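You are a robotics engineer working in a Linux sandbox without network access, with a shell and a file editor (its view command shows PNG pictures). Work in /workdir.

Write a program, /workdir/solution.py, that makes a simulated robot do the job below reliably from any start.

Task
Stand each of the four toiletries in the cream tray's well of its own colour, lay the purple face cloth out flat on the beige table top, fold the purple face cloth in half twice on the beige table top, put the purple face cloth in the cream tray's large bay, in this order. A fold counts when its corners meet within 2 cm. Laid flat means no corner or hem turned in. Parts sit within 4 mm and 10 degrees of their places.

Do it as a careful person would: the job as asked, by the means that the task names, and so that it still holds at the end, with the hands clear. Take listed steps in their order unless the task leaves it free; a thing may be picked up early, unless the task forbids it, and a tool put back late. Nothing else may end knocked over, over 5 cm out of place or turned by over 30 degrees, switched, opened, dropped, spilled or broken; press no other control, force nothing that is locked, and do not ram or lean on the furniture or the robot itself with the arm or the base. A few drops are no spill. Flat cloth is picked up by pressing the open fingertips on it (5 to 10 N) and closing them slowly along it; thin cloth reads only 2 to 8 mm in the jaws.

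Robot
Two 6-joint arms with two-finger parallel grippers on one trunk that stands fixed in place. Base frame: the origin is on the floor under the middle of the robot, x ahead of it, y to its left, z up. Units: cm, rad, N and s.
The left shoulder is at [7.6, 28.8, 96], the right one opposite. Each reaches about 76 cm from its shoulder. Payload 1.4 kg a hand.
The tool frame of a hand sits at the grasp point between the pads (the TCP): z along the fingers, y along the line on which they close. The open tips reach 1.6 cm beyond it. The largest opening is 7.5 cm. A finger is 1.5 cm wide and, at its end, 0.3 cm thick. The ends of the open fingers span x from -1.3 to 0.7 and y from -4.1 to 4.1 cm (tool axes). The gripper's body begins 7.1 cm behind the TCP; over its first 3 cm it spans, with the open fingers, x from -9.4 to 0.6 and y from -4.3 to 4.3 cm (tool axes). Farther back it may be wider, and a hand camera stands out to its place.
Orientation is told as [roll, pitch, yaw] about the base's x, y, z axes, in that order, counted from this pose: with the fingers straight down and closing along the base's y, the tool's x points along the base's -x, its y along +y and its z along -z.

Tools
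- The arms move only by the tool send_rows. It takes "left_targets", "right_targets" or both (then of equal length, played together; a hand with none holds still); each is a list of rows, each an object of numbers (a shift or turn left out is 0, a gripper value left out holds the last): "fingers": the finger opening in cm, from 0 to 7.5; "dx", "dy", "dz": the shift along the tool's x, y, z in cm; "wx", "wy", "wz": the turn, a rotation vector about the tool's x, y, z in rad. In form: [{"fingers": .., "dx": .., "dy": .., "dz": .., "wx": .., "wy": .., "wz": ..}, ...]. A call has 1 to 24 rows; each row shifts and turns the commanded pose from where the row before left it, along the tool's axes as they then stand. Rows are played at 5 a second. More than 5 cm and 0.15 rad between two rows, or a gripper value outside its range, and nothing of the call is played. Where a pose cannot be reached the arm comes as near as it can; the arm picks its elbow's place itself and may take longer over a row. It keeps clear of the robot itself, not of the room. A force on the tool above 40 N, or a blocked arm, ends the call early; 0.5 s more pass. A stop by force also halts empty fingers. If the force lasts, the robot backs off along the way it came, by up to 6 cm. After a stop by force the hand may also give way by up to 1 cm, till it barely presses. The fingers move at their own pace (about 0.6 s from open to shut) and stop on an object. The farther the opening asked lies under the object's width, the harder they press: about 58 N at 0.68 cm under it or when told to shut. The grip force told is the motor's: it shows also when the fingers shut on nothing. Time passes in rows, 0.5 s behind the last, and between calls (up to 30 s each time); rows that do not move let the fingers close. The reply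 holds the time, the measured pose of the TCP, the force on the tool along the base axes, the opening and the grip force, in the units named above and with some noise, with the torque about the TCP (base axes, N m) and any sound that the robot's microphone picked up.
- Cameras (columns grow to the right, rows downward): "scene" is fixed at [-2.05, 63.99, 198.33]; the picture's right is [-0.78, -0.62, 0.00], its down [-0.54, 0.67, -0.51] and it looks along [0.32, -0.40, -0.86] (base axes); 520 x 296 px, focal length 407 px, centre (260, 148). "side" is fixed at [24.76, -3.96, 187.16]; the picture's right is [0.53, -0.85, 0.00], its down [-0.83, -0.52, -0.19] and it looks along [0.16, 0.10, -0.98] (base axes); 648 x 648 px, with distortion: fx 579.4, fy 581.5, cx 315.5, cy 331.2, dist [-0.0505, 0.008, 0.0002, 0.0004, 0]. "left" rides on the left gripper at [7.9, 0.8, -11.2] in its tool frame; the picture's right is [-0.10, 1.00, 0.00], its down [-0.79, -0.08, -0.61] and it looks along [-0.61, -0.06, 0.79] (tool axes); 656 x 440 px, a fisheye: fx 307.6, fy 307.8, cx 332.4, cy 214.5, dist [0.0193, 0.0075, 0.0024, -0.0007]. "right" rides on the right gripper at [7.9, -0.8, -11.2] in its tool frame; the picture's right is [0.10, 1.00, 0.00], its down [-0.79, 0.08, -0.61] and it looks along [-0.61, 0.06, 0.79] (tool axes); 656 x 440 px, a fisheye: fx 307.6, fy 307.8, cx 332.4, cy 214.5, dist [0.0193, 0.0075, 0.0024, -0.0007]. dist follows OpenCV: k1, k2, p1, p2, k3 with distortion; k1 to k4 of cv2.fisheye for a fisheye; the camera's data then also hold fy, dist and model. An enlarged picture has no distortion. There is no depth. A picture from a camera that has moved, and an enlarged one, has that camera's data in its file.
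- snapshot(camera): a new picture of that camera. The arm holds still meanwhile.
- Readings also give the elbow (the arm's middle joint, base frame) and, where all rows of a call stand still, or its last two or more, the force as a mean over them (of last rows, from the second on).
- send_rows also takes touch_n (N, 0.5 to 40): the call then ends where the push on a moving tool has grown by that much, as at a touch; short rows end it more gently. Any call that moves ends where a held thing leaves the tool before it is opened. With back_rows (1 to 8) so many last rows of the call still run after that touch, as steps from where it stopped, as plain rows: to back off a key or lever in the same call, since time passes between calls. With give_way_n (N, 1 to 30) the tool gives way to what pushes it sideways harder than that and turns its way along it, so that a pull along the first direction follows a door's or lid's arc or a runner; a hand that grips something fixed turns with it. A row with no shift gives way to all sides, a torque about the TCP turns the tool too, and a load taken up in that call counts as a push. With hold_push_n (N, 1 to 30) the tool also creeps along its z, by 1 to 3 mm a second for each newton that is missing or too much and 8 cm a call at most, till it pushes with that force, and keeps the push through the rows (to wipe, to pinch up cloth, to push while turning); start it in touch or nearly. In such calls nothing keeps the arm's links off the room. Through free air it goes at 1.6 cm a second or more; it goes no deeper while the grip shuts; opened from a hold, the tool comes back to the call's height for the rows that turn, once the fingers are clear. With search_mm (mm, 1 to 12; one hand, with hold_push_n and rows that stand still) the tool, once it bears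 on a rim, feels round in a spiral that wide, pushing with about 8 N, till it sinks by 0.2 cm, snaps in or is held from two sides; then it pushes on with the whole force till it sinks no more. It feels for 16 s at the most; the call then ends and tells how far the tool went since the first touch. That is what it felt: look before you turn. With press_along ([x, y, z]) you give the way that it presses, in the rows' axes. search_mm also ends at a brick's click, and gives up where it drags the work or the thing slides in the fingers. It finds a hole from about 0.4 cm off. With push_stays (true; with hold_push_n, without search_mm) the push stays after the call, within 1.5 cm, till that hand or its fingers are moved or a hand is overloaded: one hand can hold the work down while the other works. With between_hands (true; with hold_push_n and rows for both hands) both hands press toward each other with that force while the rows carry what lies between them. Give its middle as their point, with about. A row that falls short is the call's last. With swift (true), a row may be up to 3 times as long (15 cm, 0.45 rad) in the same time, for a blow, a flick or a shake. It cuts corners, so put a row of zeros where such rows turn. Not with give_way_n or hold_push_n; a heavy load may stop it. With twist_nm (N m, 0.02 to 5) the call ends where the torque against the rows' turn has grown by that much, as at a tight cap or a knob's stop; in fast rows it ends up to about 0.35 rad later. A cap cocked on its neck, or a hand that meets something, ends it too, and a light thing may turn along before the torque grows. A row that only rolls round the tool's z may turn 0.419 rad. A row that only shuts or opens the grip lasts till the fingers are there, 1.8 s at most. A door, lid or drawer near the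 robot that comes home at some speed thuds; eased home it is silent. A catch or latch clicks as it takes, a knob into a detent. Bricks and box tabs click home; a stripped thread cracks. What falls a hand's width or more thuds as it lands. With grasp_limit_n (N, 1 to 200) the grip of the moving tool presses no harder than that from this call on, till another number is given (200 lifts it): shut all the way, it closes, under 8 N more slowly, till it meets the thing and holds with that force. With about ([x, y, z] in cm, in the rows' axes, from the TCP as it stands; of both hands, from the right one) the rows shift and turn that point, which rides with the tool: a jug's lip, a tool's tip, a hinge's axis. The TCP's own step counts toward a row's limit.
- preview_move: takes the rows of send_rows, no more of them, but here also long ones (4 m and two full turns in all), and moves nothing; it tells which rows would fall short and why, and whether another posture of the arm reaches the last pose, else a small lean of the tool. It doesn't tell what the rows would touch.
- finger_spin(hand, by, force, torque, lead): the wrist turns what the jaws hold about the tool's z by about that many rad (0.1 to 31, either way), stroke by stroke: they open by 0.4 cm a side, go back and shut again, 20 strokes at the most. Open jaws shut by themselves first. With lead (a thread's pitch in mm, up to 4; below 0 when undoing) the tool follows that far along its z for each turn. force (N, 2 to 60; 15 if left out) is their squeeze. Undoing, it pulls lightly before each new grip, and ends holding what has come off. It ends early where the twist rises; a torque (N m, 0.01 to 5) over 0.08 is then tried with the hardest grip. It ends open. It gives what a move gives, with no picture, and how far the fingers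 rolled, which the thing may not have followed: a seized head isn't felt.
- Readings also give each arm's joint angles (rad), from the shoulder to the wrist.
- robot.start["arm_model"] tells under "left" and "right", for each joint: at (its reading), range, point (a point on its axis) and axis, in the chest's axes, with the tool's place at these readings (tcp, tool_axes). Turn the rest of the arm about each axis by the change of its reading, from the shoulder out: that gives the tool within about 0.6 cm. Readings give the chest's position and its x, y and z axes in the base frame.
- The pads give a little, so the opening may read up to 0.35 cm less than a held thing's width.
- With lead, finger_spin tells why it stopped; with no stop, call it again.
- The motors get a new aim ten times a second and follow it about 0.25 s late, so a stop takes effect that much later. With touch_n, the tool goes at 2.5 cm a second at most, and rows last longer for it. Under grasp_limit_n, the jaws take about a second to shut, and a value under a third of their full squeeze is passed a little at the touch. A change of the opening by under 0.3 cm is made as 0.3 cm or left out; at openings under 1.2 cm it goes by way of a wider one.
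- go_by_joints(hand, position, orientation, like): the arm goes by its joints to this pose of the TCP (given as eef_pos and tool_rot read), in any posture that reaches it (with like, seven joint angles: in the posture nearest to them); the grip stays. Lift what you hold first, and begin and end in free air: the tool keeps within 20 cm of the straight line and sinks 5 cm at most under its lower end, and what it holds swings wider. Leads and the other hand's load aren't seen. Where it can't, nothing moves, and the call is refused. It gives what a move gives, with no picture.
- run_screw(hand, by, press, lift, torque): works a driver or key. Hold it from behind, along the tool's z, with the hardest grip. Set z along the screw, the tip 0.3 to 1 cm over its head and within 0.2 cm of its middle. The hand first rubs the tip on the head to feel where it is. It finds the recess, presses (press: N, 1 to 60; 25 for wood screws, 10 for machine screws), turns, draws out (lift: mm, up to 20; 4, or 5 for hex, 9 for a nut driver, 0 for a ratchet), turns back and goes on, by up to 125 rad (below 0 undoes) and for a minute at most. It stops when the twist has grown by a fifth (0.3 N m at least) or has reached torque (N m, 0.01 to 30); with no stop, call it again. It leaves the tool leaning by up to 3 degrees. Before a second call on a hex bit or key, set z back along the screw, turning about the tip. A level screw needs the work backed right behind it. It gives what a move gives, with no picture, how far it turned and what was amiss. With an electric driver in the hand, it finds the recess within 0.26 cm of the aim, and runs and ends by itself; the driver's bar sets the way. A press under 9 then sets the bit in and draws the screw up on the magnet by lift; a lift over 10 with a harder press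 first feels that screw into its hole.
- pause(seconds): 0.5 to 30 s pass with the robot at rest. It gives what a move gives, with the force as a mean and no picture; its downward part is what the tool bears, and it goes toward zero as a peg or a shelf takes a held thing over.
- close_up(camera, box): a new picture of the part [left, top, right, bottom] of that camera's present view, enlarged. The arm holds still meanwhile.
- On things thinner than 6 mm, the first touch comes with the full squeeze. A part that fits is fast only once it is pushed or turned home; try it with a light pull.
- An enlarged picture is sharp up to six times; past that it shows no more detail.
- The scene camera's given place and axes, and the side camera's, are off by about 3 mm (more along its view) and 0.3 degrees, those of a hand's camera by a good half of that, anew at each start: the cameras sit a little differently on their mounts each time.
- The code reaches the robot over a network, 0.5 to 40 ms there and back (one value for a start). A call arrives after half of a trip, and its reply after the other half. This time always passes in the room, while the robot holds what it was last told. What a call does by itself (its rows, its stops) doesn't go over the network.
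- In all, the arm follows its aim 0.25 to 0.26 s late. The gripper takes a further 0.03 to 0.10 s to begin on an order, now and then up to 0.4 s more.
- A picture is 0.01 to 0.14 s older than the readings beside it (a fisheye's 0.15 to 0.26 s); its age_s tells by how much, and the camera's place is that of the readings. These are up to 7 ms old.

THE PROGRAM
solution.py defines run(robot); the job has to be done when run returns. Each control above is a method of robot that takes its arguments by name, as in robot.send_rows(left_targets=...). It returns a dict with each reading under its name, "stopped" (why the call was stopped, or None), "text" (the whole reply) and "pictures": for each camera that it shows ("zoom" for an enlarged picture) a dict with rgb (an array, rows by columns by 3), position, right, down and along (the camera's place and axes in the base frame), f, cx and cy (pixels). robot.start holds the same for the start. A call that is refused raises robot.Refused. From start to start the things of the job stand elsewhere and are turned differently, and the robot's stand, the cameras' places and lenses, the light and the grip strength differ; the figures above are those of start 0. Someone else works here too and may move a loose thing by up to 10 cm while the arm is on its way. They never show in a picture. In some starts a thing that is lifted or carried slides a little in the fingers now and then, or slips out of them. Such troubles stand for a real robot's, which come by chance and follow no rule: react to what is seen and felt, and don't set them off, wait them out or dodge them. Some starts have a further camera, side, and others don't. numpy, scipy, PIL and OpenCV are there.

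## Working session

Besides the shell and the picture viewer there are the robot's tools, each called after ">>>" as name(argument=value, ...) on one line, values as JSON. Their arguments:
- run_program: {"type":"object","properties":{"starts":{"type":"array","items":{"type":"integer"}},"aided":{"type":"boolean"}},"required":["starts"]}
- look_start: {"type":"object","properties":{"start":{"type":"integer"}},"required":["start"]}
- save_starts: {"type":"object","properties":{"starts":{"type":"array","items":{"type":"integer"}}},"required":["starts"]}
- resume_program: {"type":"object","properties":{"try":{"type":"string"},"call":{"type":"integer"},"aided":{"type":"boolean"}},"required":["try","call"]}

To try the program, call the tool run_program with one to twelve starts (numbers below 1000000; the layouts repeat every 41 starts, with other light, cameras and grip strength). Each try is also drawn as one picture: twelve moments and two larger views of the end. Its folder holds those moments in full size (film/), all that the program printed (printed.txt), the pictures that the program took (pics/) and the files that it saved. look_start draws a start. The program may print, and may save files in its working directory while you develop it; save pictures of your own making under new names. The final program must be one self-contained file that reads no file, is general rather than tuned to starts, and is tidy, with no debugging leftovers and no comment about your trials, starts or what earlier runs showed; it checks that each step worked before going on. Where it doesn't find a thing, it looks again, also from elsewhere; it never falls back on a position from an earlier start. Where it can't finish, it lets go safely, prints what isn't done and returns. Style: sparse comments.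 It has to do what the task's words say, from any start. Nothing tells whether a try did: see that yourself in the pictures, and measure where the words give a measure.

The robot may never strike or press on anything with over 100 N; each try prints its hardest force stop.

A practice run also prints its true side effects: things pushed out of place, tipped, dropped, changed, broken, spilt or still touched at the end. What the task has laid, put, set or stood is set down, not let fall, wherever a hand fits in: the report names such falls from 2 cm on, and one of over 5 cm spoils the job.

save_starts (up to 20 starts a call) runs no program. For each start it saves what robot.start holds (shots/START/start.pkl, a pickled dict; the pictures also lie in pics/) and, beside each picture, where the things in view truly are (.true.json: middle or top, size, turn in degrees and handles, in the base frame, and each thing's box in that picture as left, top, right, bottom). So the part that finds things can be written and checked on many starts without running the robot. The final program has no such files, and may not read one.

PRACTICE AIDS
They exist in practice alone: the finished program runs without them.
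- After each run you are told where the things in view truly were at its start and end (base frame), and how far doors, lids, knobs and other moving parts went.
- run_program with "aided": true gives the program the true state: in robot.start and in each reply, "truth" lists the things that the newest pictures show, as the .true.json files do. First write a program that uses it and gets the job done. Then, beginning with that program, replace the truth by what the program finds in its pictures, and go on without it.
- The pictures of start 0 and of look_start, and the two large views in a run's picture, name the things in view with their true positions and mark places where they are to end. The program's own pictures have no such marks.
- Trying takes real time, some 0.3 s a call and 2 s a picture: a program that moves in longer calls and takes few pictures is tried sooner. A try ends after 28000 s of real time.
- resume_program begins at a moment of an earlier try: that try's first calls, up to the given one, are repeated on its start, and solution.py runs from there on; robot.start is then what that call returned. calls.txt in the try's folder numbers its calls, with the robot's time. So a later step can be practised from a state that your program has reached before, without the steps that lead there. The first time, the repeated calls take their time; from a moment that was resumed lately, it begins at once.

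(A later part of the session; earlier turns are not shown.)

```bash
cd /workdir; cat > dev/summ.py <<'E'
import pickle,json,glob,os,numpy as np
for s in range(42):
    p=f'shots/{s}'
    if not os.path.exists(p): continue
    d=pickle.load(open(p+'/start.pkl','rb'))
    T={}
    for f in glob.glob(p+'/pics/*.true.json'):
        for t in json.load(open(f))['things']: T[t['name']]=t
    def g(k):
        l=[t for n,t in T.items() if k in n]
        return l[0] if l else {}
    tr=g('kit tray'); rt=g('toiletry tray'); cl=g('face cloth'); tb=g('table top')
    print(s,'side' in d['pictures'],'L',d['left_eef_pos'],'R',d['right_eef_pos'],'ch',d['chest position'])
    print('   ',tr.get('name'),tr.get('centre'),tr.get('size'),tr.get('yaw'),'|',rt.get('name'),rt.get('centre'),rt.get('yaw'),'|',cl.get('name'),cl.get('centre'),cl.get('lies_open'),'|',tb.get('name'),tb.get('top'),tb.get('size'),tb.get('yaw'))
    print('   ',[(n.split()[0],T[n]['size'][1:]) for n in ['shower gel bottle','shampoo bottle','hand cream jar','deodorant stick'] if n in T])
E
python3 dev/summ.py
```

```text
0 True L [32.26, 8.44, 96.04] R [25.06, -47.6, 95.84] ch [-0.01, -0.0, 95.99]
    cream shower kit tray [49.3, 29.2, 75.7] [29.0, 32.0, 3.5] -165.0 | red toiletry tray [37.0, -26.4, 74.6] -83.0 | purple face cloth [67.8, -22.4, 75.9] 0.36 | beige table top [64.5, 23.0, 74.0] [121.0, 79.0] -90.0
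    [('shower', [4.2, 10.9]), ('shampoo', [3.5, 9.9]), ('hand', [5.0, 5.0]), ('deodorant', [2.8, 7.4])]
1 True L [30.18, 25.53, 95.93] R [26.55, -44.8, 103.02] ch [-0.0, -0.0, 96.01]
    cream shower kit tray [40.5, 56.8, 75.7] [29.0, 32.0, 3.5] -103.0 | None None None | purple face cloth [60.8, -7.2, 76.1] 0.34 | beige table top [59.5, 38.0, 74.0] [121.0, 79.0] -90.0
    [('shower', [4.2, 10.9]), ('shampoo', [3.5, 9.9]), ('hand', [5.0, 5.0]), ('deodorant', [2.8, 7.4])]
2 True L [36.02, 23.04, 98.32] R [32.08, -8.78, 95.93] ch [-0.0, 0.0, 96.0]
    cream shower kit tray [42.5, 34.0, 75.7] [29.0, 32.0, 3.5] 16.0 | red toiletry tray [32.2, -15.9, 74.6] -70.0 | purple face cloth [62.3, -20.7, 75.9] 0.34 | beige table top [59.5, 28.0, 74.0] [121.0, 79.0] -90.0
    [('shower', [4.2, 10.9]), ('shampoo', [3.5, 9.9]), ('hand', [5.0, 5.0]), ('deodorant', [2.8, 7.4])]
3 True L [32.65, 29.41, 101.82] R [27.22, 0.46, 95.83] ch [-0.01, 0.0, 96.01]
    cream shower kit tray [39.9, 57.6, 75.7] [29.0, 32.0, 3.5] -90.0 | red toiletry tray [33.1, -10.5, 74.6] -106.0 | purple face cloth [57.5, -9.3, 75.7] 0.38 | beige table top [59.5, 38.0, 74.0] [121.0, 79.0] -90.0
    [('shower', [4.2, 10.9]), ('shampoo', [3.5, 9.9]), ('hand', [5.0, 5.0]), ('deodorant', [2.8, 7.4])]
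4 True L [30.49, 13.59, 95.99] R [31.59, -10.55, 95.95] ch [-0.0, 0.0, 96.01]
    cream shower kit tray [42.3, 38.4, 75.7] [29.0, 32.0, 3.5] -169.0 | red toiletry tray [34.4, -20.0, 74.6] -95.0 | purple face cloth [67.0, -20.5, 75.9] 0.35 | beige table top [59.5, 28.0, 74.0] [121.0, 79.0] -90.0
    [('shower', [4.2, 10.9]), ('shampoo', [3.5, 9.9]), ('hand', [5.0, 5.0]), ('deodorant', [2.8, 7.4])]
5 True L [35.28, 17.67, 95.98] R [26.15, -46.06, 102.11] ch [-0.02, -0.0, 96.0]
    cream shower kit tray [46.2, 29.8, 75.7] [29.0, 32.0, 3.5] 10.0 | None None None | purple face cloth [59.6, -20.8, 75.9] 0.34 | beige table top [59.5, 28.0, 74.0] [121.0, 79.0] -90.0
    [('shower', [4.2, 10.9]), ('shampoo', [3.5, 9.9]), ('hand', [5.0, 5.0]), ('deodorant', [2.8, 7.4])]
6 True L [32.35, 8.04, 95.96] R [24.81, -48.04, 100.92] ch [-0.0, 0.0, 96.01]
    cream shower kit tray [43.0, 37.5, 75.7] [29.0, 32.0, 3.5] -79.0 | red toiletry tray [36.9, -28.5, 74.6] -90.0 | purple face cloth [61.6, -26.5, 75.9] 0.36 | beige table top [59.5, 18.0, 74.0] [121.0, 79.0] -90.0
    [('shower', [4.2, 10.9]), ('shampoo', [3.5, 9.9]), ('hand', [5.0, 5.0]), ('deodorant', [2.8, 7.4])]
7 True L [34.58, 24.08, 95.93] R [26.22, -7.14, 101.13] ch [-0.01, 0.01, 96.0]
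    cream shower kit tray [40.0, 38.2, 75.7] [29.0, 32.0, 3.5] 12.0 | red toiletry tray [33.5, -11.6, 74.6] -67.0 | purple face cloth [62.5, -12.4, 75.8] 0.37 | beige table top [59.5, 33.0, 74.0] [121.0, 79.0] -90.0
    [('shower', [4.2, 10.9]), ('shampoo', [3.5, 9.9]), ('hand', [5.0, 5.0]), ('deodorant', [2.8, 7.4])]
8 True L [34.4, 19.52, 96.01] R [26.66, -5.35, 96.0] ch [-0.0, -0.01, 96.01]
    cream shower kit tray [37.8, 44.5, 75.7] [29.0, 32.0, 3.5] -81.0 | red toiletry tray [30.1, -18.6, 74.6] -100.0 | purple face cloth [58.5, -23.1, 75.8] 0.37 | beige table top [54.5, 28.0, 74.0] [121.0, 79.0] -90.0
    [('shower', [4.2, 10.9]), ('shampoo', [3.5, 9.9]), ('hand', [5.0, 5.0]), ('deodorant', [2.8, 7.4])]
9 True L [25.86, 29.88, 95.88] R [27.88, -42.9, 103.14] ch [-0.02, -0.01, 95.99]
    cream shower kit tray [44.1, 62.8, 75.7] [29.0, 32.0, 3.5] -85.0 | None None None | purple face cloth [61.4, -4.4, 75.9] 0.37 | beige table top [59.5, 43.0, 74.0] [121.0, 79.0] -90.0
    [('shower', [4.2, 10.9]), ('shampoo', [3.5, 9.9]), ('hand', [5.0, 5.0]), ('deodorant', [2.8, 7.4])]
10 True L [27.32, 6.37, 100.89] R [29.93, -14.57, 100.47] ch [-0.0, 0.01, 96.01]
    cream shower kit tray [42.9, 34.6, 75.7] [29.0, 32.0, 3.5] -81.0 | red toiletry tray [33.7, -29.3, 74.6] -73.0 | purple face cloth [59.4, -23.6, 75.9] 0.4 | beige table top [59.5, 18.0, 74.0] [121.0, 79.0] -90.0
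    [('shower', [4.2, 10.9]), ('shampoo', [3.5, 9.9]), ('hand', [5.0, 5.0]), ('deodorant', [2.8, 7.4])]
11 True L [31.07, 12.45, 100.33] R [29.83, -14.84, 100.89] ch [0.0, 0.0, 96.0]
    cream shower kit tray [48.0, 39.6, 75.7] [29.0, 32.0, 3.5] 6.0 | red toiletry tray [36.2, -26.8, 74.6] -101.0 | purple face cloth [64.1, -28.3, 75.8] 0.38 | beige table top [64.5, 23.0, 74.0] [121.0, 79.0] -90.0
    [('shower', [4.2, 10.9]), ('shampoo', [3.5, 9.9]), ('hand', [5.0, 5.0]), ('deodorant', [2.8, 7.4])]
12 True L [30.54, 25.1, 102.06] R [27.07, -3.81, 99.12] ch [-0.02, -0.01, 96.03]
    cream shower kit tray [37.9, 51.9, 75.7] [29.0, 32.0, 3.5] 9.0 | red toiletry tray [30.2, -15.3, 74.6] -94.0 | purple face cloth [56.8, -11.8, 75.7] 0.39 | beige table top [54.5, 33.0, 74.0] [121.0, 79.0] -90.0
    [('shower', [4.2, 10.9]), ('shampoo', [3.5, 9.9]), ('hand', [5.0, 5.0]), ('deodorant', [2.8, 7.4])]
13 True L [32.43, 8.5, 95.85] R [22.77, -49.64, 99.66] ch [0.02, 0.01, 96.0]
    cream shower kit tray [46.7, 30.0, 75.7] [29.0, 32.0, 3.5] -74.0 | red toiletry tray [35.9, -32.9, 74.6] -97.0 | purple face cloth [66.8, -27.0, 75.7] 0.4 | beige table top [64.5, 13.0, 74.0] [121.0, 79.0] -90.0
    [('shower', [4.2, 10.9]), ('shampoo', [3.5, 9.9]), ('hand', [5.0, 5.0]), ('deodorant', [2.8, 7.4])]
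14 True L [31.87, 9.76, 96.03] R [32.59, -22.24, 101.04] ch [-0.01, -0.01, 95.99]
    cream shower kit tray [42.0, 26.5, 75.7] [29.0, 32.0, 3.5] -99.0 | red toiletry tray [35.7, -25.2, 74.6] -81.0 | purple face cloth [65.2, -25.8, 75.8] 0.37 | beige table top [59.5, 18.0, 74.0] [121.0, 79.0] -90.0
    [('shower', [4.2, 10.9]), ('shampoo', [3.5, 9.9]), ('hand', [5.0, 5.0]), ('deodorant', [2.8, 7.4])]
15 True L [31.67, 23.87, 95.91] R [27.37, -1.29, 95.96] ch [-0.02, 0.0, 95.98]
    cream shower kit tray [40.1, 48.5, 75.7] [29.0, 32.0, 3.5] -78.0 | red toiletry tray [27.9, -10.8, 74.6] -102.0 | purple face cloth [61.4, -13.6, 75.9] 0.35 | beige table top [54.5, 33.0, 74.0] [121.0, 79.0] -90.0
    [('shower', [4.2, 10.9]), ('shampoo', [3.5, 9.9]), ('hand', [5.0, 5.0]), ('deodorant', [2.8, 7.4])]
16 True L [32.07, 23.03, 95.93] R [26.01, -45.32, 103.08] ch [0.02, -0.0, 96.01]
    cream shower kit tray [43.0, 55.3, 75.7] [29.0, 32.0, 3.5] -89.0 | None None None | purple face cloth [59.1, -12.8, 76.0] 0.36 | beige table top [59.5, 38.0, 74.0] [121.0, 79.0] -90.0
    [('shower', [4.2, 10.9]), ('shampoo', [3.5, 9.9]), ('hand', [5.0, 5.0]), ('deodorant', [2.8, 7.4])]
17 True L [27.1, 28.68, 95.9] R [27.12, -3.42, 95.85] ch [0.01, 0.01, 96.01]
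    cream shower kit tray [40.5, 57.1, 75.7] [29.0, 32.0, 3.5] -99.0 | red toiletry tray [34.5, -10.5, 74.6] -77.0 | purple face cloth [60.4, -5.0, 75.9] 0.36 | beige table top [59.5, 38.0, 74.0] [121.0, 79.0] -90.0
    [('shower', [4.2, 10.9]), ('shampoo', [3.5, 9.9]), ('hand', [5.0, 5.0]), ('deodorant', [2.8, 7.4])]
18 True L [31.12, 11.85, 96.04] R [31.58, -10.73, 95.97] ch [0.0, 0.01, 96.02]
    cream shower kit tray [45.6, 38.9, 75.7] [29.0, 32.0, 3.5] 9.0 | red toiletry tray [34.3, -23.2, 74.6] -91.0 | purple face cloth [63.5, -24.5, 75.8] 0.37 | beige table top [64.5, 23.0, 74.0] [121.0, 79.0] -90.0
    [('shower', [4.2, 10.9]), ('shampoo', [3.5, 9.9]), ('hand', [5.0, 5.0]), ('deodorant', [2.8, 7.4])]
19 True L [27.13, 19.42, 102.66] R [26.82, -4.59, 95.89] ch [-0.01, -0.0, 96.0]
    cream shower kit tray [35.1, 59.0, 75.7] [29.0, 32.0, 3.5] -78.0 | red toiletry tray [30.1, -13.3, 74.6] -96.0 | purple face cloth [53.9, -16.3, 75.9] 0.35 | beige table top [54.5, 33.0, 74.0] [121.0, 79.0] -90.0
    [('shower', [4.2, 10.9]), ('shampoo', [3.5, 9.9]), ('hand', [5.0, 5.0]), ('deodorant', [2.8, 7.4])]
20 True L [31.85, 23.21, 95.83] R [26.61, -6.0, 95.87] ch [-0.01, -0.01, 95.99]
    cream shower kit tray [46.9, 44.2, 75.7] [29.0, 32.0, 3.5] -87.0 | red toiletry tray [32.9, -15.9, 74.6] -99.0 | purple face cloth [64.7, -14.4, 75.9] 0.35 | beige table top [59.5, 28.0, 74.0] [121.0, 79.0] -90.0
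    [('shower', [4.2, 10.9]), ('shampoo', [3.5, 9.9]), ('hand', [5.0, 5.0]), ('deodorant', [2.8, 7.4])]
21 True L [29.06, 26.93, 101.2] R [27.66, -43.31, 102.9] ch [-0.02, -0.01, 95.99]
    cream shower kit tray [43.6, 64.5, 75.7] [29.0, 32.0, 3.5] -68.0 | None None None | purple face cloth [59.9, 2.2, 76.0] 0.37 | beige table top [59.5, 43.0, 74.0] [121.0, 79.0] -90.0
    [('shower', [4.2, 10.9]), ('shampoo', [3.5, 9.9]), ('hand', [5.0, 5.0]), ('deodorant', [2.8, 7.4])]
22 True L [28.61, 17.27, 102.9] R [32.29, -8.68, 96.0] ch [0.02, 0.0, 96.0]
    cream shower kit tray [41.7, 42.9, 75.7] [29.0, 32.0, 3.5] 168.0 | red toiletry tray [31.0, -12.0, 74.6] -87.0 | purple face cloth [59.0, -10.8, 76.1] 0.35 | beige table top [59.5, 33.0, 74.0] [121.0, 79.0] -90.0
    [('shower', [4.2, 10.9]), ('shampoo', [3.5, 9.9]), ('hand', [5.0, 5.0]), ('deodorant', [2.8, 7.4])]
23 True L [32.35, 22.44, 101.4] R [25.17, -46.18, 99.27] ch [0.0, 0.0, 96.0]
    cream shower kit tray [40.1, 57.9, 75.7] [29.0, 32.0, 3.5] -80.0 | None None None | purple face cloth [61.8, -12.4, 76.1] 0.35 | beige table top [59.5, 33.0, 74.0] [121.0, 79.0] -90.0
    [('shower', [4.2, 10.9]), ('shampoo', [3.5, 9.9]), ('hand', [5.0, 5.0]), ('deodorant', [2.8, 7.4])]
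24 True L [32.17, 23.22, 96.0] R [32.57, -7.14, 96.01] ch [-0.01, 0.01, 96.0]
    cream shower kit tray [42.9, 50.1, 75.7] [29.0, 32.0, 3.5] 179.0 | red toiletry tray [29.9, -14.4, 74.6] -76.0 | purple face cloth [52.8, -20.1, 75.5] 0.4 | beige table top [54.5, 33.0, 74.0] [121.0, 79.0] -90.0
    [('shower', [4.2, 10.9]), ('shampoo', [3.5, 9.9]), ('hand', [5.0, 5.0]), ('deodorant', [2.8, 7.4])]
25 True L [24.9, 11.26, 102.23] R [37.52, -19.05, 95.92] ch [-0.0, -0.01, 96.0]
    cream shower kit tray [50.6, 34.2, 75.7] [29.0, 32.0, 3.5] -167.0 | red toiletry tray [36.5, -26.3, 74.6] -74.0 | purple face cloth [68.6, -25.6, 75.9] 0.35 | beige table top [64.5, 23.0, 74.0] [121.0, 79.0] -90.0
    [('shower', [4.2, 10.9]), ('shampoo', [3.5, 9.9]), ('hand', [5.0, 5.0]), ('deodorant', [2.8, 7.4])]
26 True L [25.43, 9.92, 101.1] R [34.59, -18.85, 95.96] ch [0.0, -0.0, 96.01]
    cream shower kit tray [48.3, 31.1, 75.7] [29.0, 32.0, 3.5] -172.0 | red toiletry tray [36.1, -23.8, 74.6] -86.0 | purple face cloth [65.7, -20.6, 75.7] 0.41 | beige table top [64.5, 23.0, 74.0] [121.0, 79.0] -90.0
    [('shower', [4.2, 10.9]), ('shampoo', [3.5, 9.9]), ('hand', [5.0, 5.0]), ('deodorant', [2.8, 7.4])]
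27 True L [32.76, 29.88, 95.96] R [30.48, -38.58, 96.07] ch [0.01, 0.01, 96.01]
    cream shower kit tray [48.9, 56.3, 75.7] [29.0, 32.0, 3.5] -5.0 | None None None | purple face cloth [64.0, 2.3, 75.8] 0.38 | beige table top [64.5, 43.0, 74.0] [121.0, 79.0] -90.0
    [('shower', [4.2, 10.9]), ('shampoo', [3.5, 9.9]), ('hand', [5.0, 5.0]), ('deodorant', [2.8, 7.4])]
28 True L [27.19, 2.83, 95.97] R [22.36, -50.63, 95.9] ch [-0.01, -0.0, 95.98]
    cream shower kit tray [46.8, 28.7, 75.7] [29.0, 32.0, 3.5] -80.0 | red toiletry tray [36.9, -37.8, 74.6] -87.0 | purple face cloth [67.5, -27.9, 75.9] 0.34 | beige table top [64.5, 13.0, 74.0] [121.0, 79.0] -90.0
    [('shower', [4.2, 10.9]), ('shampoo', [3.5, 9.9]), ('hand', [5.0, 5.0]), ('deodorant', [2.8, 7.4])]
29 True L [30.43, 25.42, 98.21] R [27.13, -3.24, 95.84] ch [-0.0, 0.0, 95.98]
    cream shower kit tray [36.1, 52.0, 75.7] [29.0, 32.0, 3.5] -80.0 | red toiletry tray [26.2, -12.8, 74.6] -92.0 | purple face cloth [55.7, -5.7, 76.0] 0.35 | beige table top [54.5, 33.0, 74.0] [121.0, 79.0] -90.0
    [('shower', [4.2, 10.9]), ('shampoo', [3.5, 9.9]), ('hand', [5.0, 5.0]), ('deodorant', [2.8, 7.4])]
30 True L [30.08, 14.32, 100.83] R [31.44, -10.95, 95.97] ch [0.0, 0.0, 96.0]
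    cream shower kit tray [36.9, 34.4, 75.7] [29.0, 32.0, 3.5] 161.0 | red toiletry tray [30.9, -18.1, 74.6] -88.0 | purple face cloth [54.0, -21.5, 75.9] 0.39 | beige table top [54.5, 28.0, 74.0] [121.0, 79.0] -90.0
    [('shower', [4.2, 10.9]), ('shampoo', [3.5, 9.9]), ('hand', [5.0, 5.0]), ('deodorant', [2.8, 7.4])]
31 True L [34.92, 18.43, 96.01] R [31.49, -10.69, 95.97] ch [-0.0, -0.0, 95.99]
    cream shower kit tray [45.7, 47.8, 75.7] [29.0, 32.0, 3.5] -4.0 | red toiletry tray [39.8, -19.7, 74.6] -85.0 | purple face cloth [63.7, -15.5, 76.0] 0.37 | beige table top [64.5, 28.0, 74.0] [121.0, 79.0] -90.0
    [('shower', [4.2, 10.9]), ('shampoo', [3.5, 9.9]), ('hand', [5.0, 5.0]), ('deodorant', [2.8, 7.4])]
32 True L [30.12, 14.39, 95.99] R [31.53, -10.79, 98.32] ch [-0.0, -0.01, 96.01]
    cream shower kit tray [45.1, 40.8, 75.7] [29.0, 32.0, 3.5] 169.0 | red toiletry tray [33.3, -21.3, 74.6] -91.0 | purple face cloth [62.5, -14.0, 75.8] 0.37 | beige table top [59.5, 28.0, 74.0] [121.0, 79.0] -90.0
    [('shower', [4.2, 10.9]), ('shampoo', [3.5, 9.9]), ('hand', [5.0, 5.0]), ('deodorant', [2.8, 7.4])]
33 True L [35.31, 17.51, 95.98] R [26.31, -7.02, 98.47] ch [-0.01, -0.01, 96.02]
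    cream shower kit tray [41.9, 42.3, 75.7] [29.0, 32.0, 3.5] 73.0 | red toiletry tray [31.2, -20.9, 74.6] -96.0 | purple face cloth [62.0, -15.3, 76.1] 0.33 | beige table top [59.5, 28.0, 74.0] [121.0, 79.0] -90.0
    [('shower', [4.2, 10.9]), ('shampoo', [3.5, 9.9]), ('hand', [5.0, 5.0]), ('deodorant', [2.8, 7.4])]
34 True L [36.42, 27.98, 96.51] R [27.2, -1.81, 95.79] ch [-0.01, 0.0, 95.99]
    cream shower kit tray [35.6, 52.6, 75.7] [29.0, 32.0, 3.5] -101.0 | red toiletry tray [30.0, -13.3, 74.6] -97.0 | purple face cloth [63.5, -13.7, 75.9] 0.37 | beige table top [54.5, 33.0, 74.0] [121.0, 79.0] -90.0
    [('shower', [4.2, 10.9]), ('shampoo', [3.5, 9.9]), ('hand', [5.0, 5.0]), ('deodorant', [2.8, 7.4])]
35 True L [25.56, 9.03, 100.77] R [29.36, -15.97, 98.6] ch [0.01, -0.02, 96.01]
    cream shower kit tray [39.2, 40.5, 75.7] [29.0, 32.0, 3.5] -92.0 | red toiletry tray [34.0, -25.8, 74.6] -109.0 | purple face cloth [58.8, -30.9, 75.8] 0.4 | beige table top [59.5, 18.0, 74.0] [121.0, 79.0] -90.0
    [('shower', [4.2, 10.9]), ('shampoo', [3.5, 9.9]), ('hand', [5.0, 5.0]), ('deodorant', [2.8, 7.4])]
36 True L [26.95, 3.74, 96.26] R [36.82, -29.23, 95.86] ch [0.0, -0.0, 96.0]
    cream shower kit tray [47.5, 30.4, 75.7] [29.0, 32.0, 3.5] -80.0 | red toiletry tray [35.7, -34.2, 74.6] -88.0 | purple face cloth [64.8, -29.3, 76.0] 0.33 | beige table top [64.5, 13.0, 74.0] [121.0, 79.0] -90.0
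    [('shower', [4.2, 10.9]), ('shampoo', [3.5, 9.9]), ('hand', [5.0, 5.0]), ('deodorant', [2.8, 7.4])]
37 True L [31.1, 12.26, 95.91] R [32.13, -8.77, 95.87] ch [0.0, 0.02, 96.0]
    cream shower kit tray [41.3, 41.0, 75.7] [29.0, 32.0, 3.5] -95.0 | red toiletry tray [29.9, -20.3, 74.6] -76.0 | purple face cloth [57.0, -23.3, 75.9] 0.38 | beige table top [54.5, 23.0, 74.0] [121.0, 79.0] -90.0
    [('shower', [4.2, 10.9]), ('shampoo', [3.5, 9.9]), ('hand', [5.0, 5.0]), ('deodorant', [2.8, 7.4])]
38 True L [30.23, 14.2, 99.18] R [32.06, -9.37, 95.94] ch [0.0, -0.01, 95.99]
    cream shower kit tray [38.9, 37.0, 75.7] [29.0, 32.0, 3.5] 1.0 | red toiletry tray [32.7, -19.9, 74.6] -109.0 | purple face cloth [63.5, -22.0, 75.9] 0.38 | beige table top [59.5, 28.0, 74.0] [121.0, 79.0] -90.0
    [('shower', [4.2, 10.9]), ('shampoo', [3.5, 9.9]), ('hand', [5.0, 5.0]), ('deodorant', [2.8, 7.4])]
39 True L [33.69, 20.59, 96.04] R [26.9, -4.58, 96.0] ch [0.0, -0.01, 96.0]
    cream shower kit tray [38.3, 53.0, 75.7] [29.0, 32.0, 3.5] -24.0 | red toiletry tray [28.2, -15.2, 74.6] -80.0 | purple face cloth [55.6, -7.7, 76.0] 0.36 | beige table top [54.5, 33.0, 74.0] [121.0, 79.0] -90.0
    [('shower', [4.2, 10.9]), ('shampoo', [3.5, 9.9]), ('hand', [5.0, 5.0]), ('deodorant', [2.8, 7.4])]
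40 True L [31.04, 12.16, 96.02] R [30.69, -13.16, 98.03] ch [0.01, 0.0, 96.0]
    cream shower kit tray [49.5, 24.3, 75.7] [29.0, 32.0, 3.5] 78.0 | red toiletry tray [36.4, -25.5, 74.6] -87.0 | purple face cloth [65.8, -18.9, 75.9] 0.38 | beige table top [64.5, 23.0, 74.0] [121.0, 79.0] -90.0
    [('shower', [4.2, 10.9]), ('shampoo', [3.5, 9.9]), ('hand', [5.0, 5.0]), ('deodorant', [2.8, 7.4])]
41 True L [30.45, 13.7, 96.01] R [25.12, -47.74, 100.44] ch [-0.01, -0.0, 96.01]
    cream shower kit tray [49.3, 29.2, 75.7] [29.0, 32.0, 3.5] -165.0 | red toiletry tray [37.0, -26.4, 74.6] -83.0 | purple face cloth [67.8, -22.4, 75.9] 0.36 | beige table top [64.5, 23.0, 74.0] [121.0, 79.0] -90.0
    [('shower', [4.2, 10.9]), ('shampoo', [3.5, 9.9]), ('hand', [5.0, 5.0]), ('deodorant', [2.8, 7.4])]
```

```bash
cd /workdir; cat > dev/mont.py <<'E'
import pickle,sys,numpy as np,cv2
cam=sys.argv[1]; a,b=int(sys.argv[2]),int(sys.argv[3]); cols=int(sys.argv[4]); sc=float(sys.argv[5])
ims=[]
for s in range(a,b):
    d=pickle.load(open(f'shots/{s}/start.pkl','rb'))
    if cam not in d['pictures']: continue
    im=d['pictures'][cam]['rgb'][:,:,::-1].copy()
    im=cv2.resize(im,None,fx=sc,fy=sc,interpolation=cv2.INTER_AREA)
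    cv2.putText(im,str(s),(5,20),0,0.7,(0,0,255),2)
    ims.append(im)
H=max(i.shape[0] for i in ims);W=max(i.shape[1] for i in ims)
out=np.zeros((H*((len(ims)+cols-1)//cols),W*cols,3),np.uint8)
for k,i in enumerate(ims): out[k//cols*H:k//cols*H+i.shape[0],k%cols*W:k%cols*W+i.shape[1]]=i
cv2.imwrite('view/m.png' if len(sys.argv)<7 else sys.argv[6],out)
E
python3 dev/mont.py scene 0 20 4 0.9 view/m1.png; python3 dev/mont.py side 0 12 4 0.7 view/m2.png
python3 - <<'E'
import pickle
for s in range(60):
    d=pickle.load(open(f'/workdir/shots/{s}/start.pkl','rb'))
    print(s,[(k,v['position'].round(0).tolist(),round(v['f']),v['rgb'].shape[:2]) for k,v in d['pictures'].items() if k in('scene','side')])
E
```

```text
0 [('scene', [-2.0, 64.0, 198.0], 407, (296, 520)), ('side', [25.0, -4.0, 187.0], 579, (648, 648))]
1 [('scene', [38.0, -67.0, 165.0], 407, (296, 520)), ('side', [10.0, 16.0, 197.0], 448, (648, 648))]
2 [('scene', [-40.0, 97.0, 216.0], 407, (296, 520)), ('side', [-3.0, 20.0, 212.0], 837, (648, 648))]
3 [('scene', [107.0, 69.0, 147.0], 320, (296, 520)), ('side', [-1.0, 93.0, 147.0], 616, (648, 648))]
4 [('scene', [50.0, -45.0, 166.0], 292, (296, 520)), ('side', [-8.0, 19.0, 213.0], 783, (648, 648))]
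5 [('scene', [-8.0, 51.0, 172.0], 396, (296, 520)), ('side', [59.0, 17.0, 228.0], 774, (648, 648))]
6 [('scene', [92.0, 56.0, 161.0], 308, (296, 520)), ('side', [12.0, -1.0, 189.0], 480, (648, 648))]
7 [('scene', [-33.0, 84.0, 229.0], 407, (296, 520)), ('side', [22.0, 53.0, 177.0], 526, (648, 648))]
8 [('scene', [18.0, 97.0, 145.0], 302, (296, 520)), ('side', [56.0, -6.0, 220.0], 712, (648, 648))]
9 [('scene', [-24.0, 124.0, 165.0], 407, (296, 520)), ('side', [31.0, 12.0, 201.0], 382, (648, 648))]
10 [('scene', [91.0, 63.0, 147.0], 304, (296, 520)), ('side', [-3.0, 34.0, 211.0], 730, (648, 648))]
11 [('scene', [-29.0, 82.0, 228.0], 407, (296, 520)), ('side', [72.0, 20.0, 182.0], 568, (648, 648))]
12 [('scene', [-60.0, -126.0, 222.0], 407, (296, 520)), ('side', [60.0, 18.0, 185.0], 576, (648, 648))]
13 [('scene', [-1.0, 44.0, 168.0], 295, (296, 520)), ('side', [-5.0, -1.0, 217.0], 770, (648, 648))]
14 [('scene', [-1.0, 90.0, 226.0], 407, (296, 520)), ('side', [26.0, 37.0, 174.0], 540, (648, 648))]
15 [('scene', [114.0, 88.0, 171.0], 407, (296, 520)), ('side', [17.0, 18.0, 184.0], 603, (648, 648))]
16 [('scene', [10.0, -51.0, 172.0], 249, (296, 520)), ('side', [-4.0, -1.0, 225.0], 837, (648, 648))]
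17 [('scene', [-47.0, 195.0, 209.0], 407, (296, 520)), ('side', [78.0, 52.0, 217.0], 727, (648, 648))]
18 [('scene', [77.0, 70.0, 157.0], 340, (296, 520)), ('side', [20.0, 24.0, 182.0], 513, (648, 648))]
19 [('scene', [73.0, 86.0, 164.0], 396, (296, 520)), ('side', [13.0, 49.0, 186.0], 532, (648, 648))]
20 [('scene', [-0.0, 87.0, 142.0], 330, (296, 520)), ('side', [52.0, 5.0, 185.0], 487, (648, 648))]
21 [('scene', [-16.0, 94.0, 156.0], 285, (296, 520)), ('side', [12.0, 12.0, 200.0], 435, (648, 648))]
22 [('scene', [-1.0, 79.0, 153.0], 296, (296, 520)), ('side', [5.0, 43.0, 213.0], 741, (648, 648))]
23 [('scene', [16.0, 95.0, 162.0], 283, (296, 520)), ('side', [9.0, 21.0, 197.0], 457, (648, 648))]
24 [('scene', [21.0, 104.0, 138.0], 303, (296, 520)), ('side', [3.0, 59.0, 212.0], 725, (648, 648))]
25 [('scene', [78.0, 57.0, 162.0], 348, (296, 520)), ('side', [29.0, 9.0, 183.0], 588, (648, 648))]
26 [('scene', [8.0, -94.0, 217.0], 407, (296, 520)), ('side', [12.0, 37.0, 211.0], 664, (648, 648))]
27 [('scene', [87.0, 76.0, 169.0], 297, (296, 520)), ('side', [-27.0, -46.0, 132.0], 562, (648, 648))]
28 [('scene', [102.0, 40.0, 160.0], 284, (296, 520)), ('side', [-60.0, 142.0, 230.0], 837, (648, 648))]
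29 [('scene', [8.0, 102.0, 141.0], 293, (296, 520)), ('side', [9.0, 46.0, 181.0], 522, (648, 648))]
30 [('scene', [62.0, 78.0, 154.0], 276, (296, 520)), ('side', [17.0, 35.0, 179.0], 497, (648, 648))]
31 [('scene', [-17.0, 156.0, 172.0], 407, (296, 520)), ('side', [71.0, 47.0, 180.0], 540, (648, 648))]
32 [('scene', [11.0, -57.0, 194.0], 374, (296, 520)), ('side', [67.0, 13.0, 218.0], 700, (648, 648))]
33 [('scene', [9.0, 86.0, 149.0], 291, (296, 520)), ('side', [55.0, -9.0, 183.0], 558, (648, 648))]
34 [('scene', [5.0, 98.0, 146.0], 326, (296, 520)), ('side', [-15.0, -103.0, 194.0], 837, (648, 648))]
35 [('scene', [-0.0, -53.0, 198.0], 407, (296, 520)), ('side', [55.0, -35.0, 214.0], 724, (648, 648))]
36 [('scene', [36.0, -65.0, 155.0], 281, (296, 520)), ('side', [17.0, 18.0, 180.0], 619, (648, 648))]
37 [('scene', [94.0, 47.0, 155.0], 328, (296, 520)), ('side', [7.0, 33.0, 178.0], 558, (648, 648))]
38 [('scene', [-79.0, 91.0, 178.0], 407, (296, 520)), ('side', [21.0, 18.0, 181.0], 504, (648, 648))]
39 [('scene', [-42.0, 96.0, 174.0], 407, (296, 520)), ('side', [-3.0, 30.0, 219.0], 738, (648, 648))]
40 [('scene', [82.0, 65.0, 150.0], 278, (296, 520)), ('side', [28.0, -25.0, 177.0], 584, (648, 648))]
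41 [('scene', [-24.0, 61.0, 189.0], 407, (296, 520)), ('side', [-10.0, -0.0, 214.0], 837, (648, 648))]
42 [('scene', [32.0, -61.0, 171.0], 381, (296, 520)), ('side', [13.0, 20.0, 198.0], 450, (648, 648))]
43 [('scene', [98.0, 45.0, 158.0], 331, (296, 520)), ('side', [19.0, 29.0, 185.0], 579, (648, 648))]
44 [('scene', [11.0, 93.0, 155.0], 288, (296, 520)), ('side', [79.0, -0.0, 214.0], 761, (648, 648))]
45 [('scene', [19.0, 95.0, 142.0], 323, (296, 520)), ('side', [17.0, 39.0, 182.0], 473, (648, 648))]
46 [('scene', [104.0, 4.0, 162.0], 395, (296, 520)), ('side', [-5.0, 39.0, 214.0], 684, (648, 648))]
47 [('scene', [-2.0, -55.0, 196.0], 407, (296, 520)), ('side', [10.0, 24.0, 181.0], 517, (648, 648))]
48 [('scene', [120.0, -0.0, 155.0], 363, (296, 520)), ('side', [20.0, 19.0, 193.0], 681, (648, 648))]
49 [('scene', [-3.0, 123.0, 160.0], 407, (296, 520)), ('side', [70.0, 9.0, 218.0], 699, (648, 648))]
50 [('scene', [-8.0, -34.0, 175.0], 387, (296, 520)), ('side', [11.0, 26.0, 197.0], 433, (648, 648))]
51 [('scene', [-12.0, -50.0, 195.0], 407, (296, 520)), ('side', [13.0, 31.0, 179.0], 519, (648, 648))]
52 [('scene', [-22.0, 94.0, 228.0], 407, (296, 520)), ('side', [19.0, 22.0, 188.0], 517, (648, 648))]
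53 [('scene', [97.0, 65.0, 154.0], 368, (296, 520)), ('side', [-9.0, 25.0, 215.0], 744, (648, 648))]
54 [('scene', [-50.0, 100.0, 195.0], 407, (296, 520)), ('side', [33.0, -34.0, 215.0], 794, (648, 648))]
55 [('scene', [40.0, 73.0, 152.0], 296, (296, 520)), ('side', [17.0, 25.0, 181.0], 572, (648, 648))]
56 [('scene', [5.0, 90.0, 152.0], 319, (296, 520)), ('side', [16.0, 29.0, 184.0], 572, (648, 648))]
57 [('scene', [-34.0, 140.0, 197.0], 407, (296, 520)), ('side', [50.0, -2.0, 197.0], 632, (648, 648))]
58 [('scene', [122.0, 51.0, 143.0], 407, (296, 520)), ('side', [3.0, 169.0, 183.0], 837, (648, 648))]
59 [('scene', [8.0, 115.0, 162.0], 407, (296, 520)), ('side', [16.0, 29.0, 180.0], 507, (648, 648))]
```

View /workdir/view/m1.png

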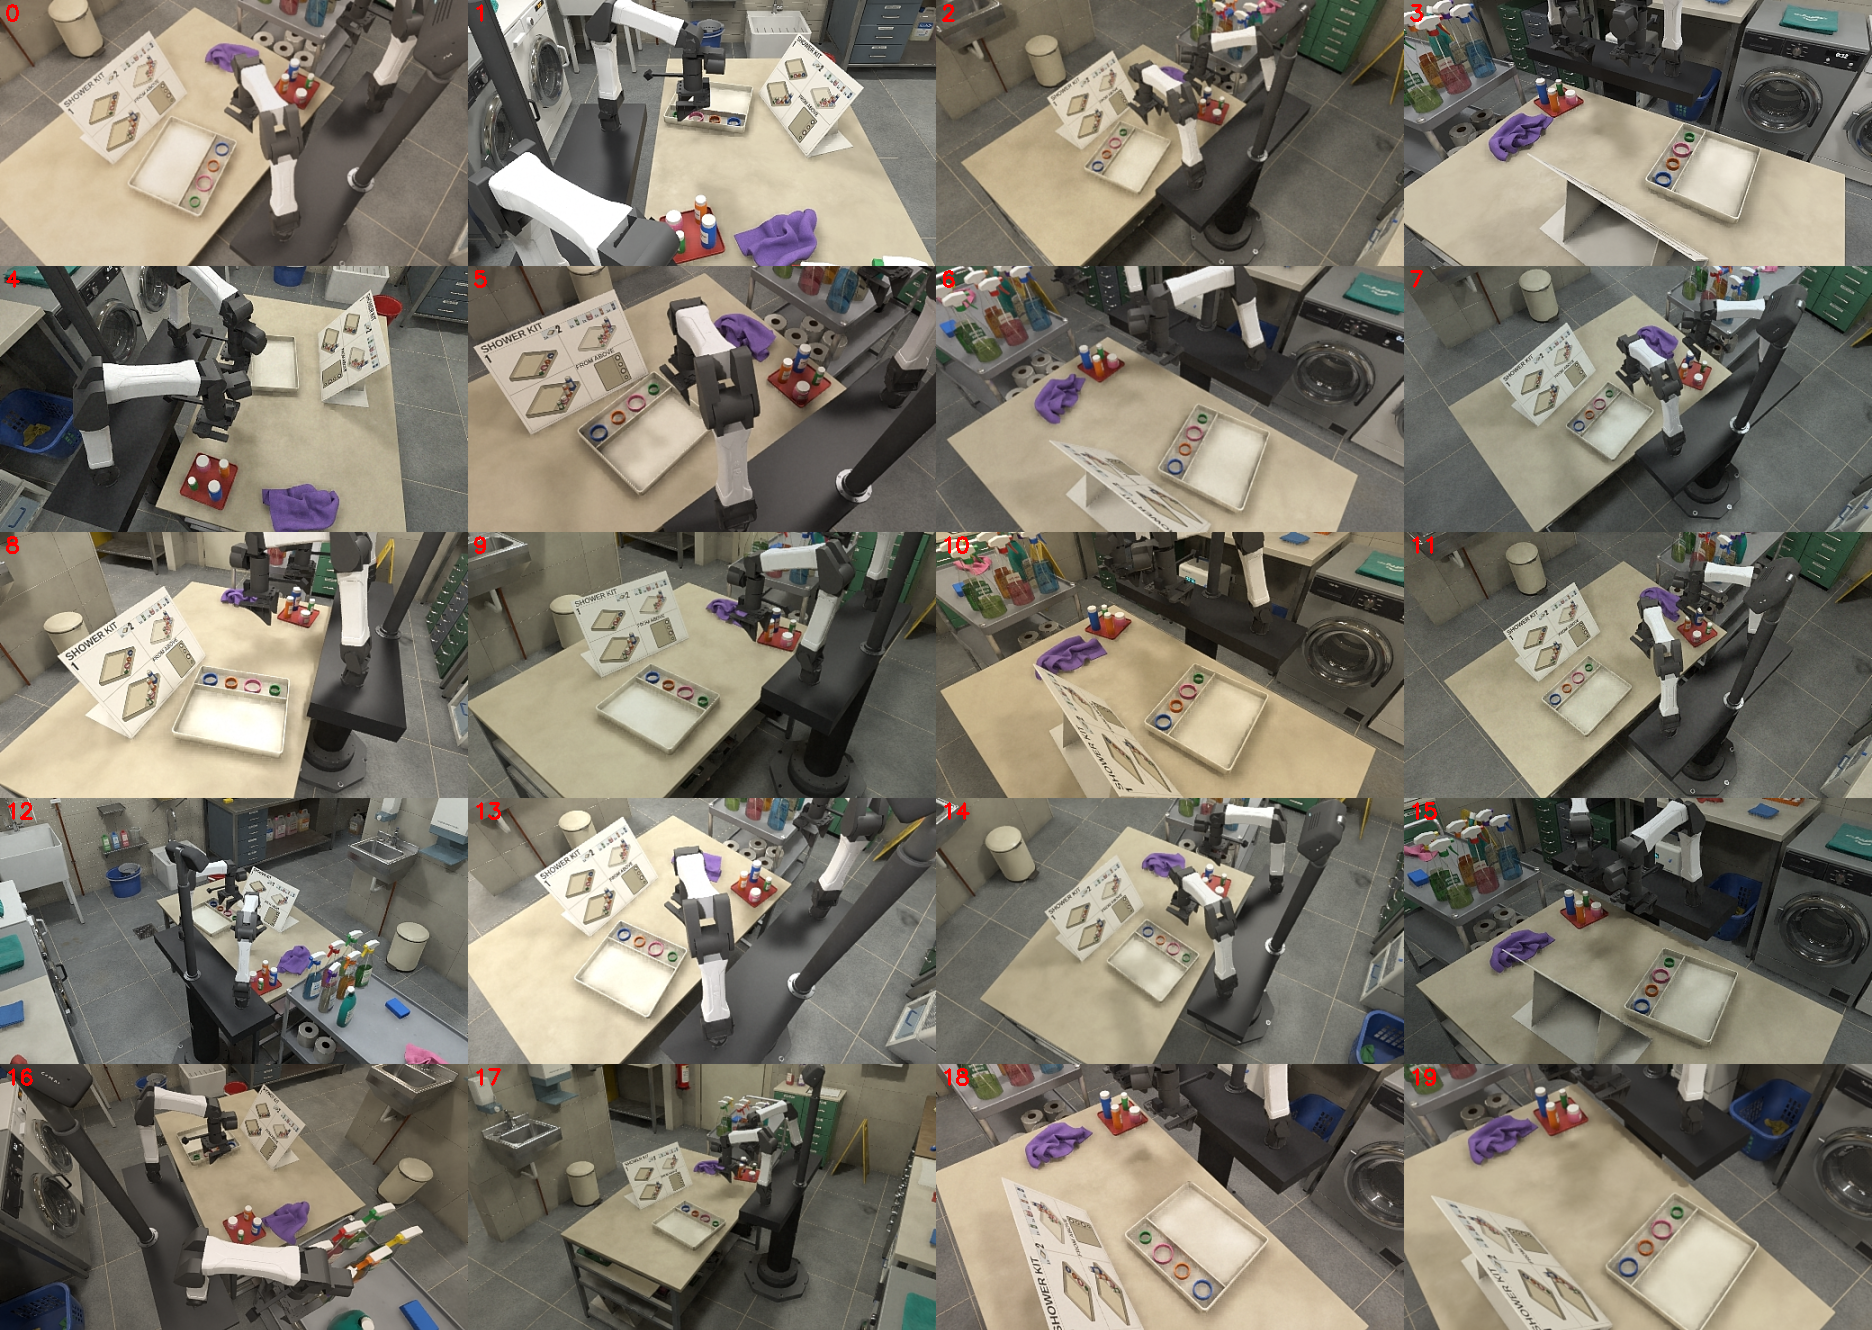

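View /workdir/view/m2.png

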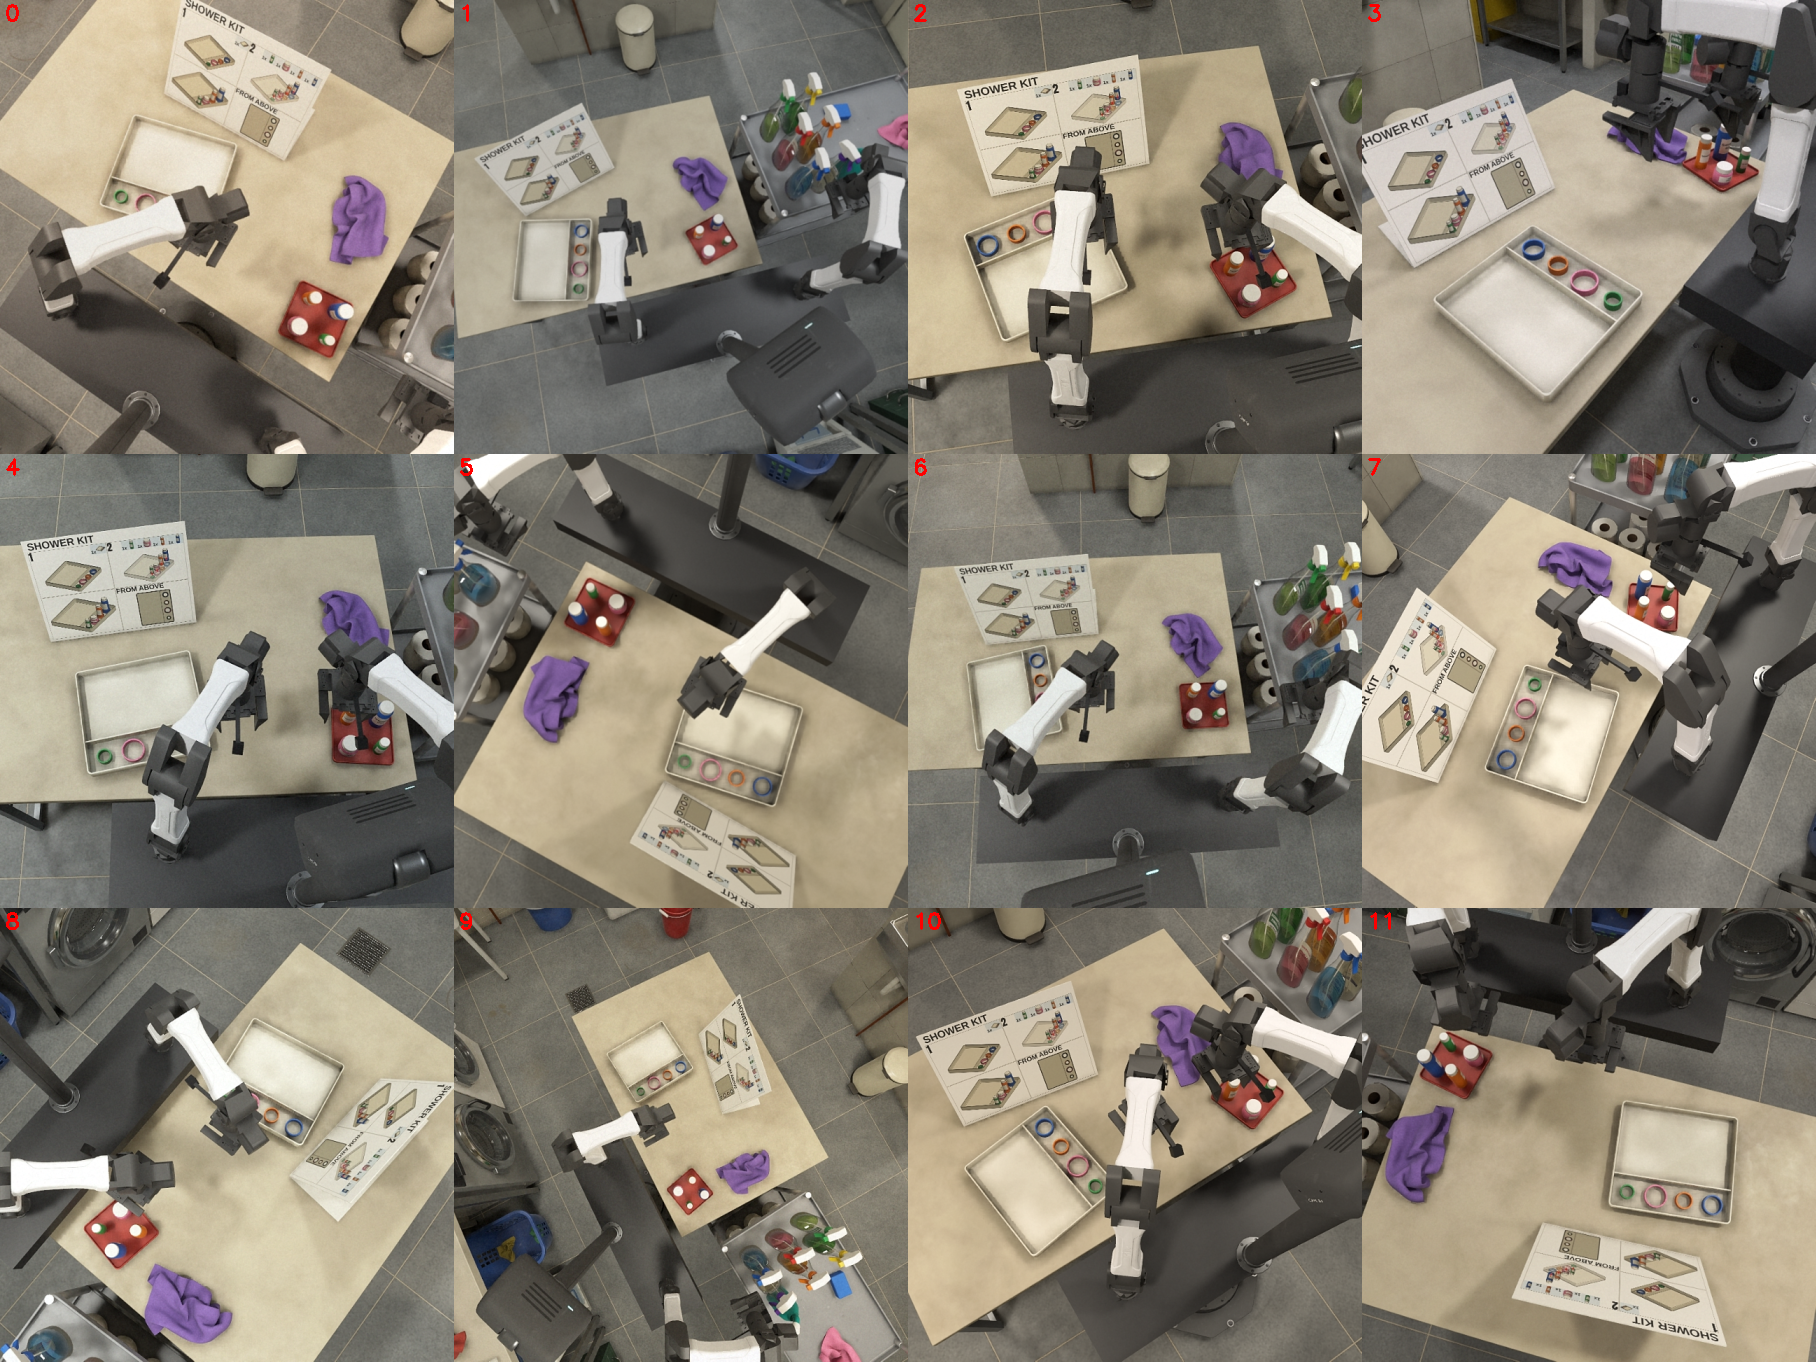

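```bash
cd /workdir; cat > solution.py <<'E'
import numpy as np, pickle, time, os, sys
from scipy.spatial.transform import Rotation as Rot
def proj(c,p):
    d=np.array(p)-c['position']; x,y,z=d@c['right'],d@c['down'],d@c['along']
    return c['cx']+c['f']*x/z, c['cy']+c['f']*y/z
def run(robot):
    s=robot.start
    print(os.getcwd(), os.listdir('.'), sys.version, os.cpu_count())
    print([k for k in dir(robot) if not k.startswith('_')])
    print(s.keys())
    print(s.get('truth'))
    T={t['name']:t for t in s['truth']} if isinstance(s['truth'],list) else s['truth']
    for cam in ('side','scene'):
        c=s['pictures'][cam]
        for n,w in (('purple face cloth',20),('red toiletry tray',14)):
            p=T[n]['centre']; u,v=proj(c,p); r=c['f']*w/np.linalg.norm(np.array(p)-c['position'])
            t=time.time()
            z=robot.close_up(camera=cam,box=[int(u-r),int(v-r),int(u+r),int(v+r)])
            print(time.time()-t,{k:(v if k!='rgb' else v.shape) for k,v in z['pictures']['zoom'].items()}); print(z['text'])
    t=time.time()
    r=robot.send_rows(left_targets=[{'dz':-3}]*3)
    print(time.time()-t,list(r['pictures']),r['text'])
    r=robot.send_rows(left_targets=[{'dx':-3}]*5)
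    print(time.time()-t,list(r['pictures']),r['text'])
    r=robot.send_rows(left_targets=[{}]*2)
    print(time.time()-t,list(r['pictures']),r['text'])
    r=robot.send_rows(left_targets=[{'dx':3}]*5)
    print(time.time()-t,list(r['pictures']),r['text'])
    r=robot.preview_move(left_targets=[{'dx':-30},{'dx':-20},{'dx':-20}])
    print(r)
    r=robot.snapshot(camera='left')
    print(time.time()-t,list(r['pictures']),r['text'])
    r=robot.pause(seconds=1)
    print(time.time()-t,list(r['pictures']),r['text'])
    r=robot.close_up(camera='left',box=[200,100,460,320])
    print({k:(v if k!='rgb' else v.shape) for k,v in r['pictures']['zoom'].items()})
E
```

```text
(no output)
```

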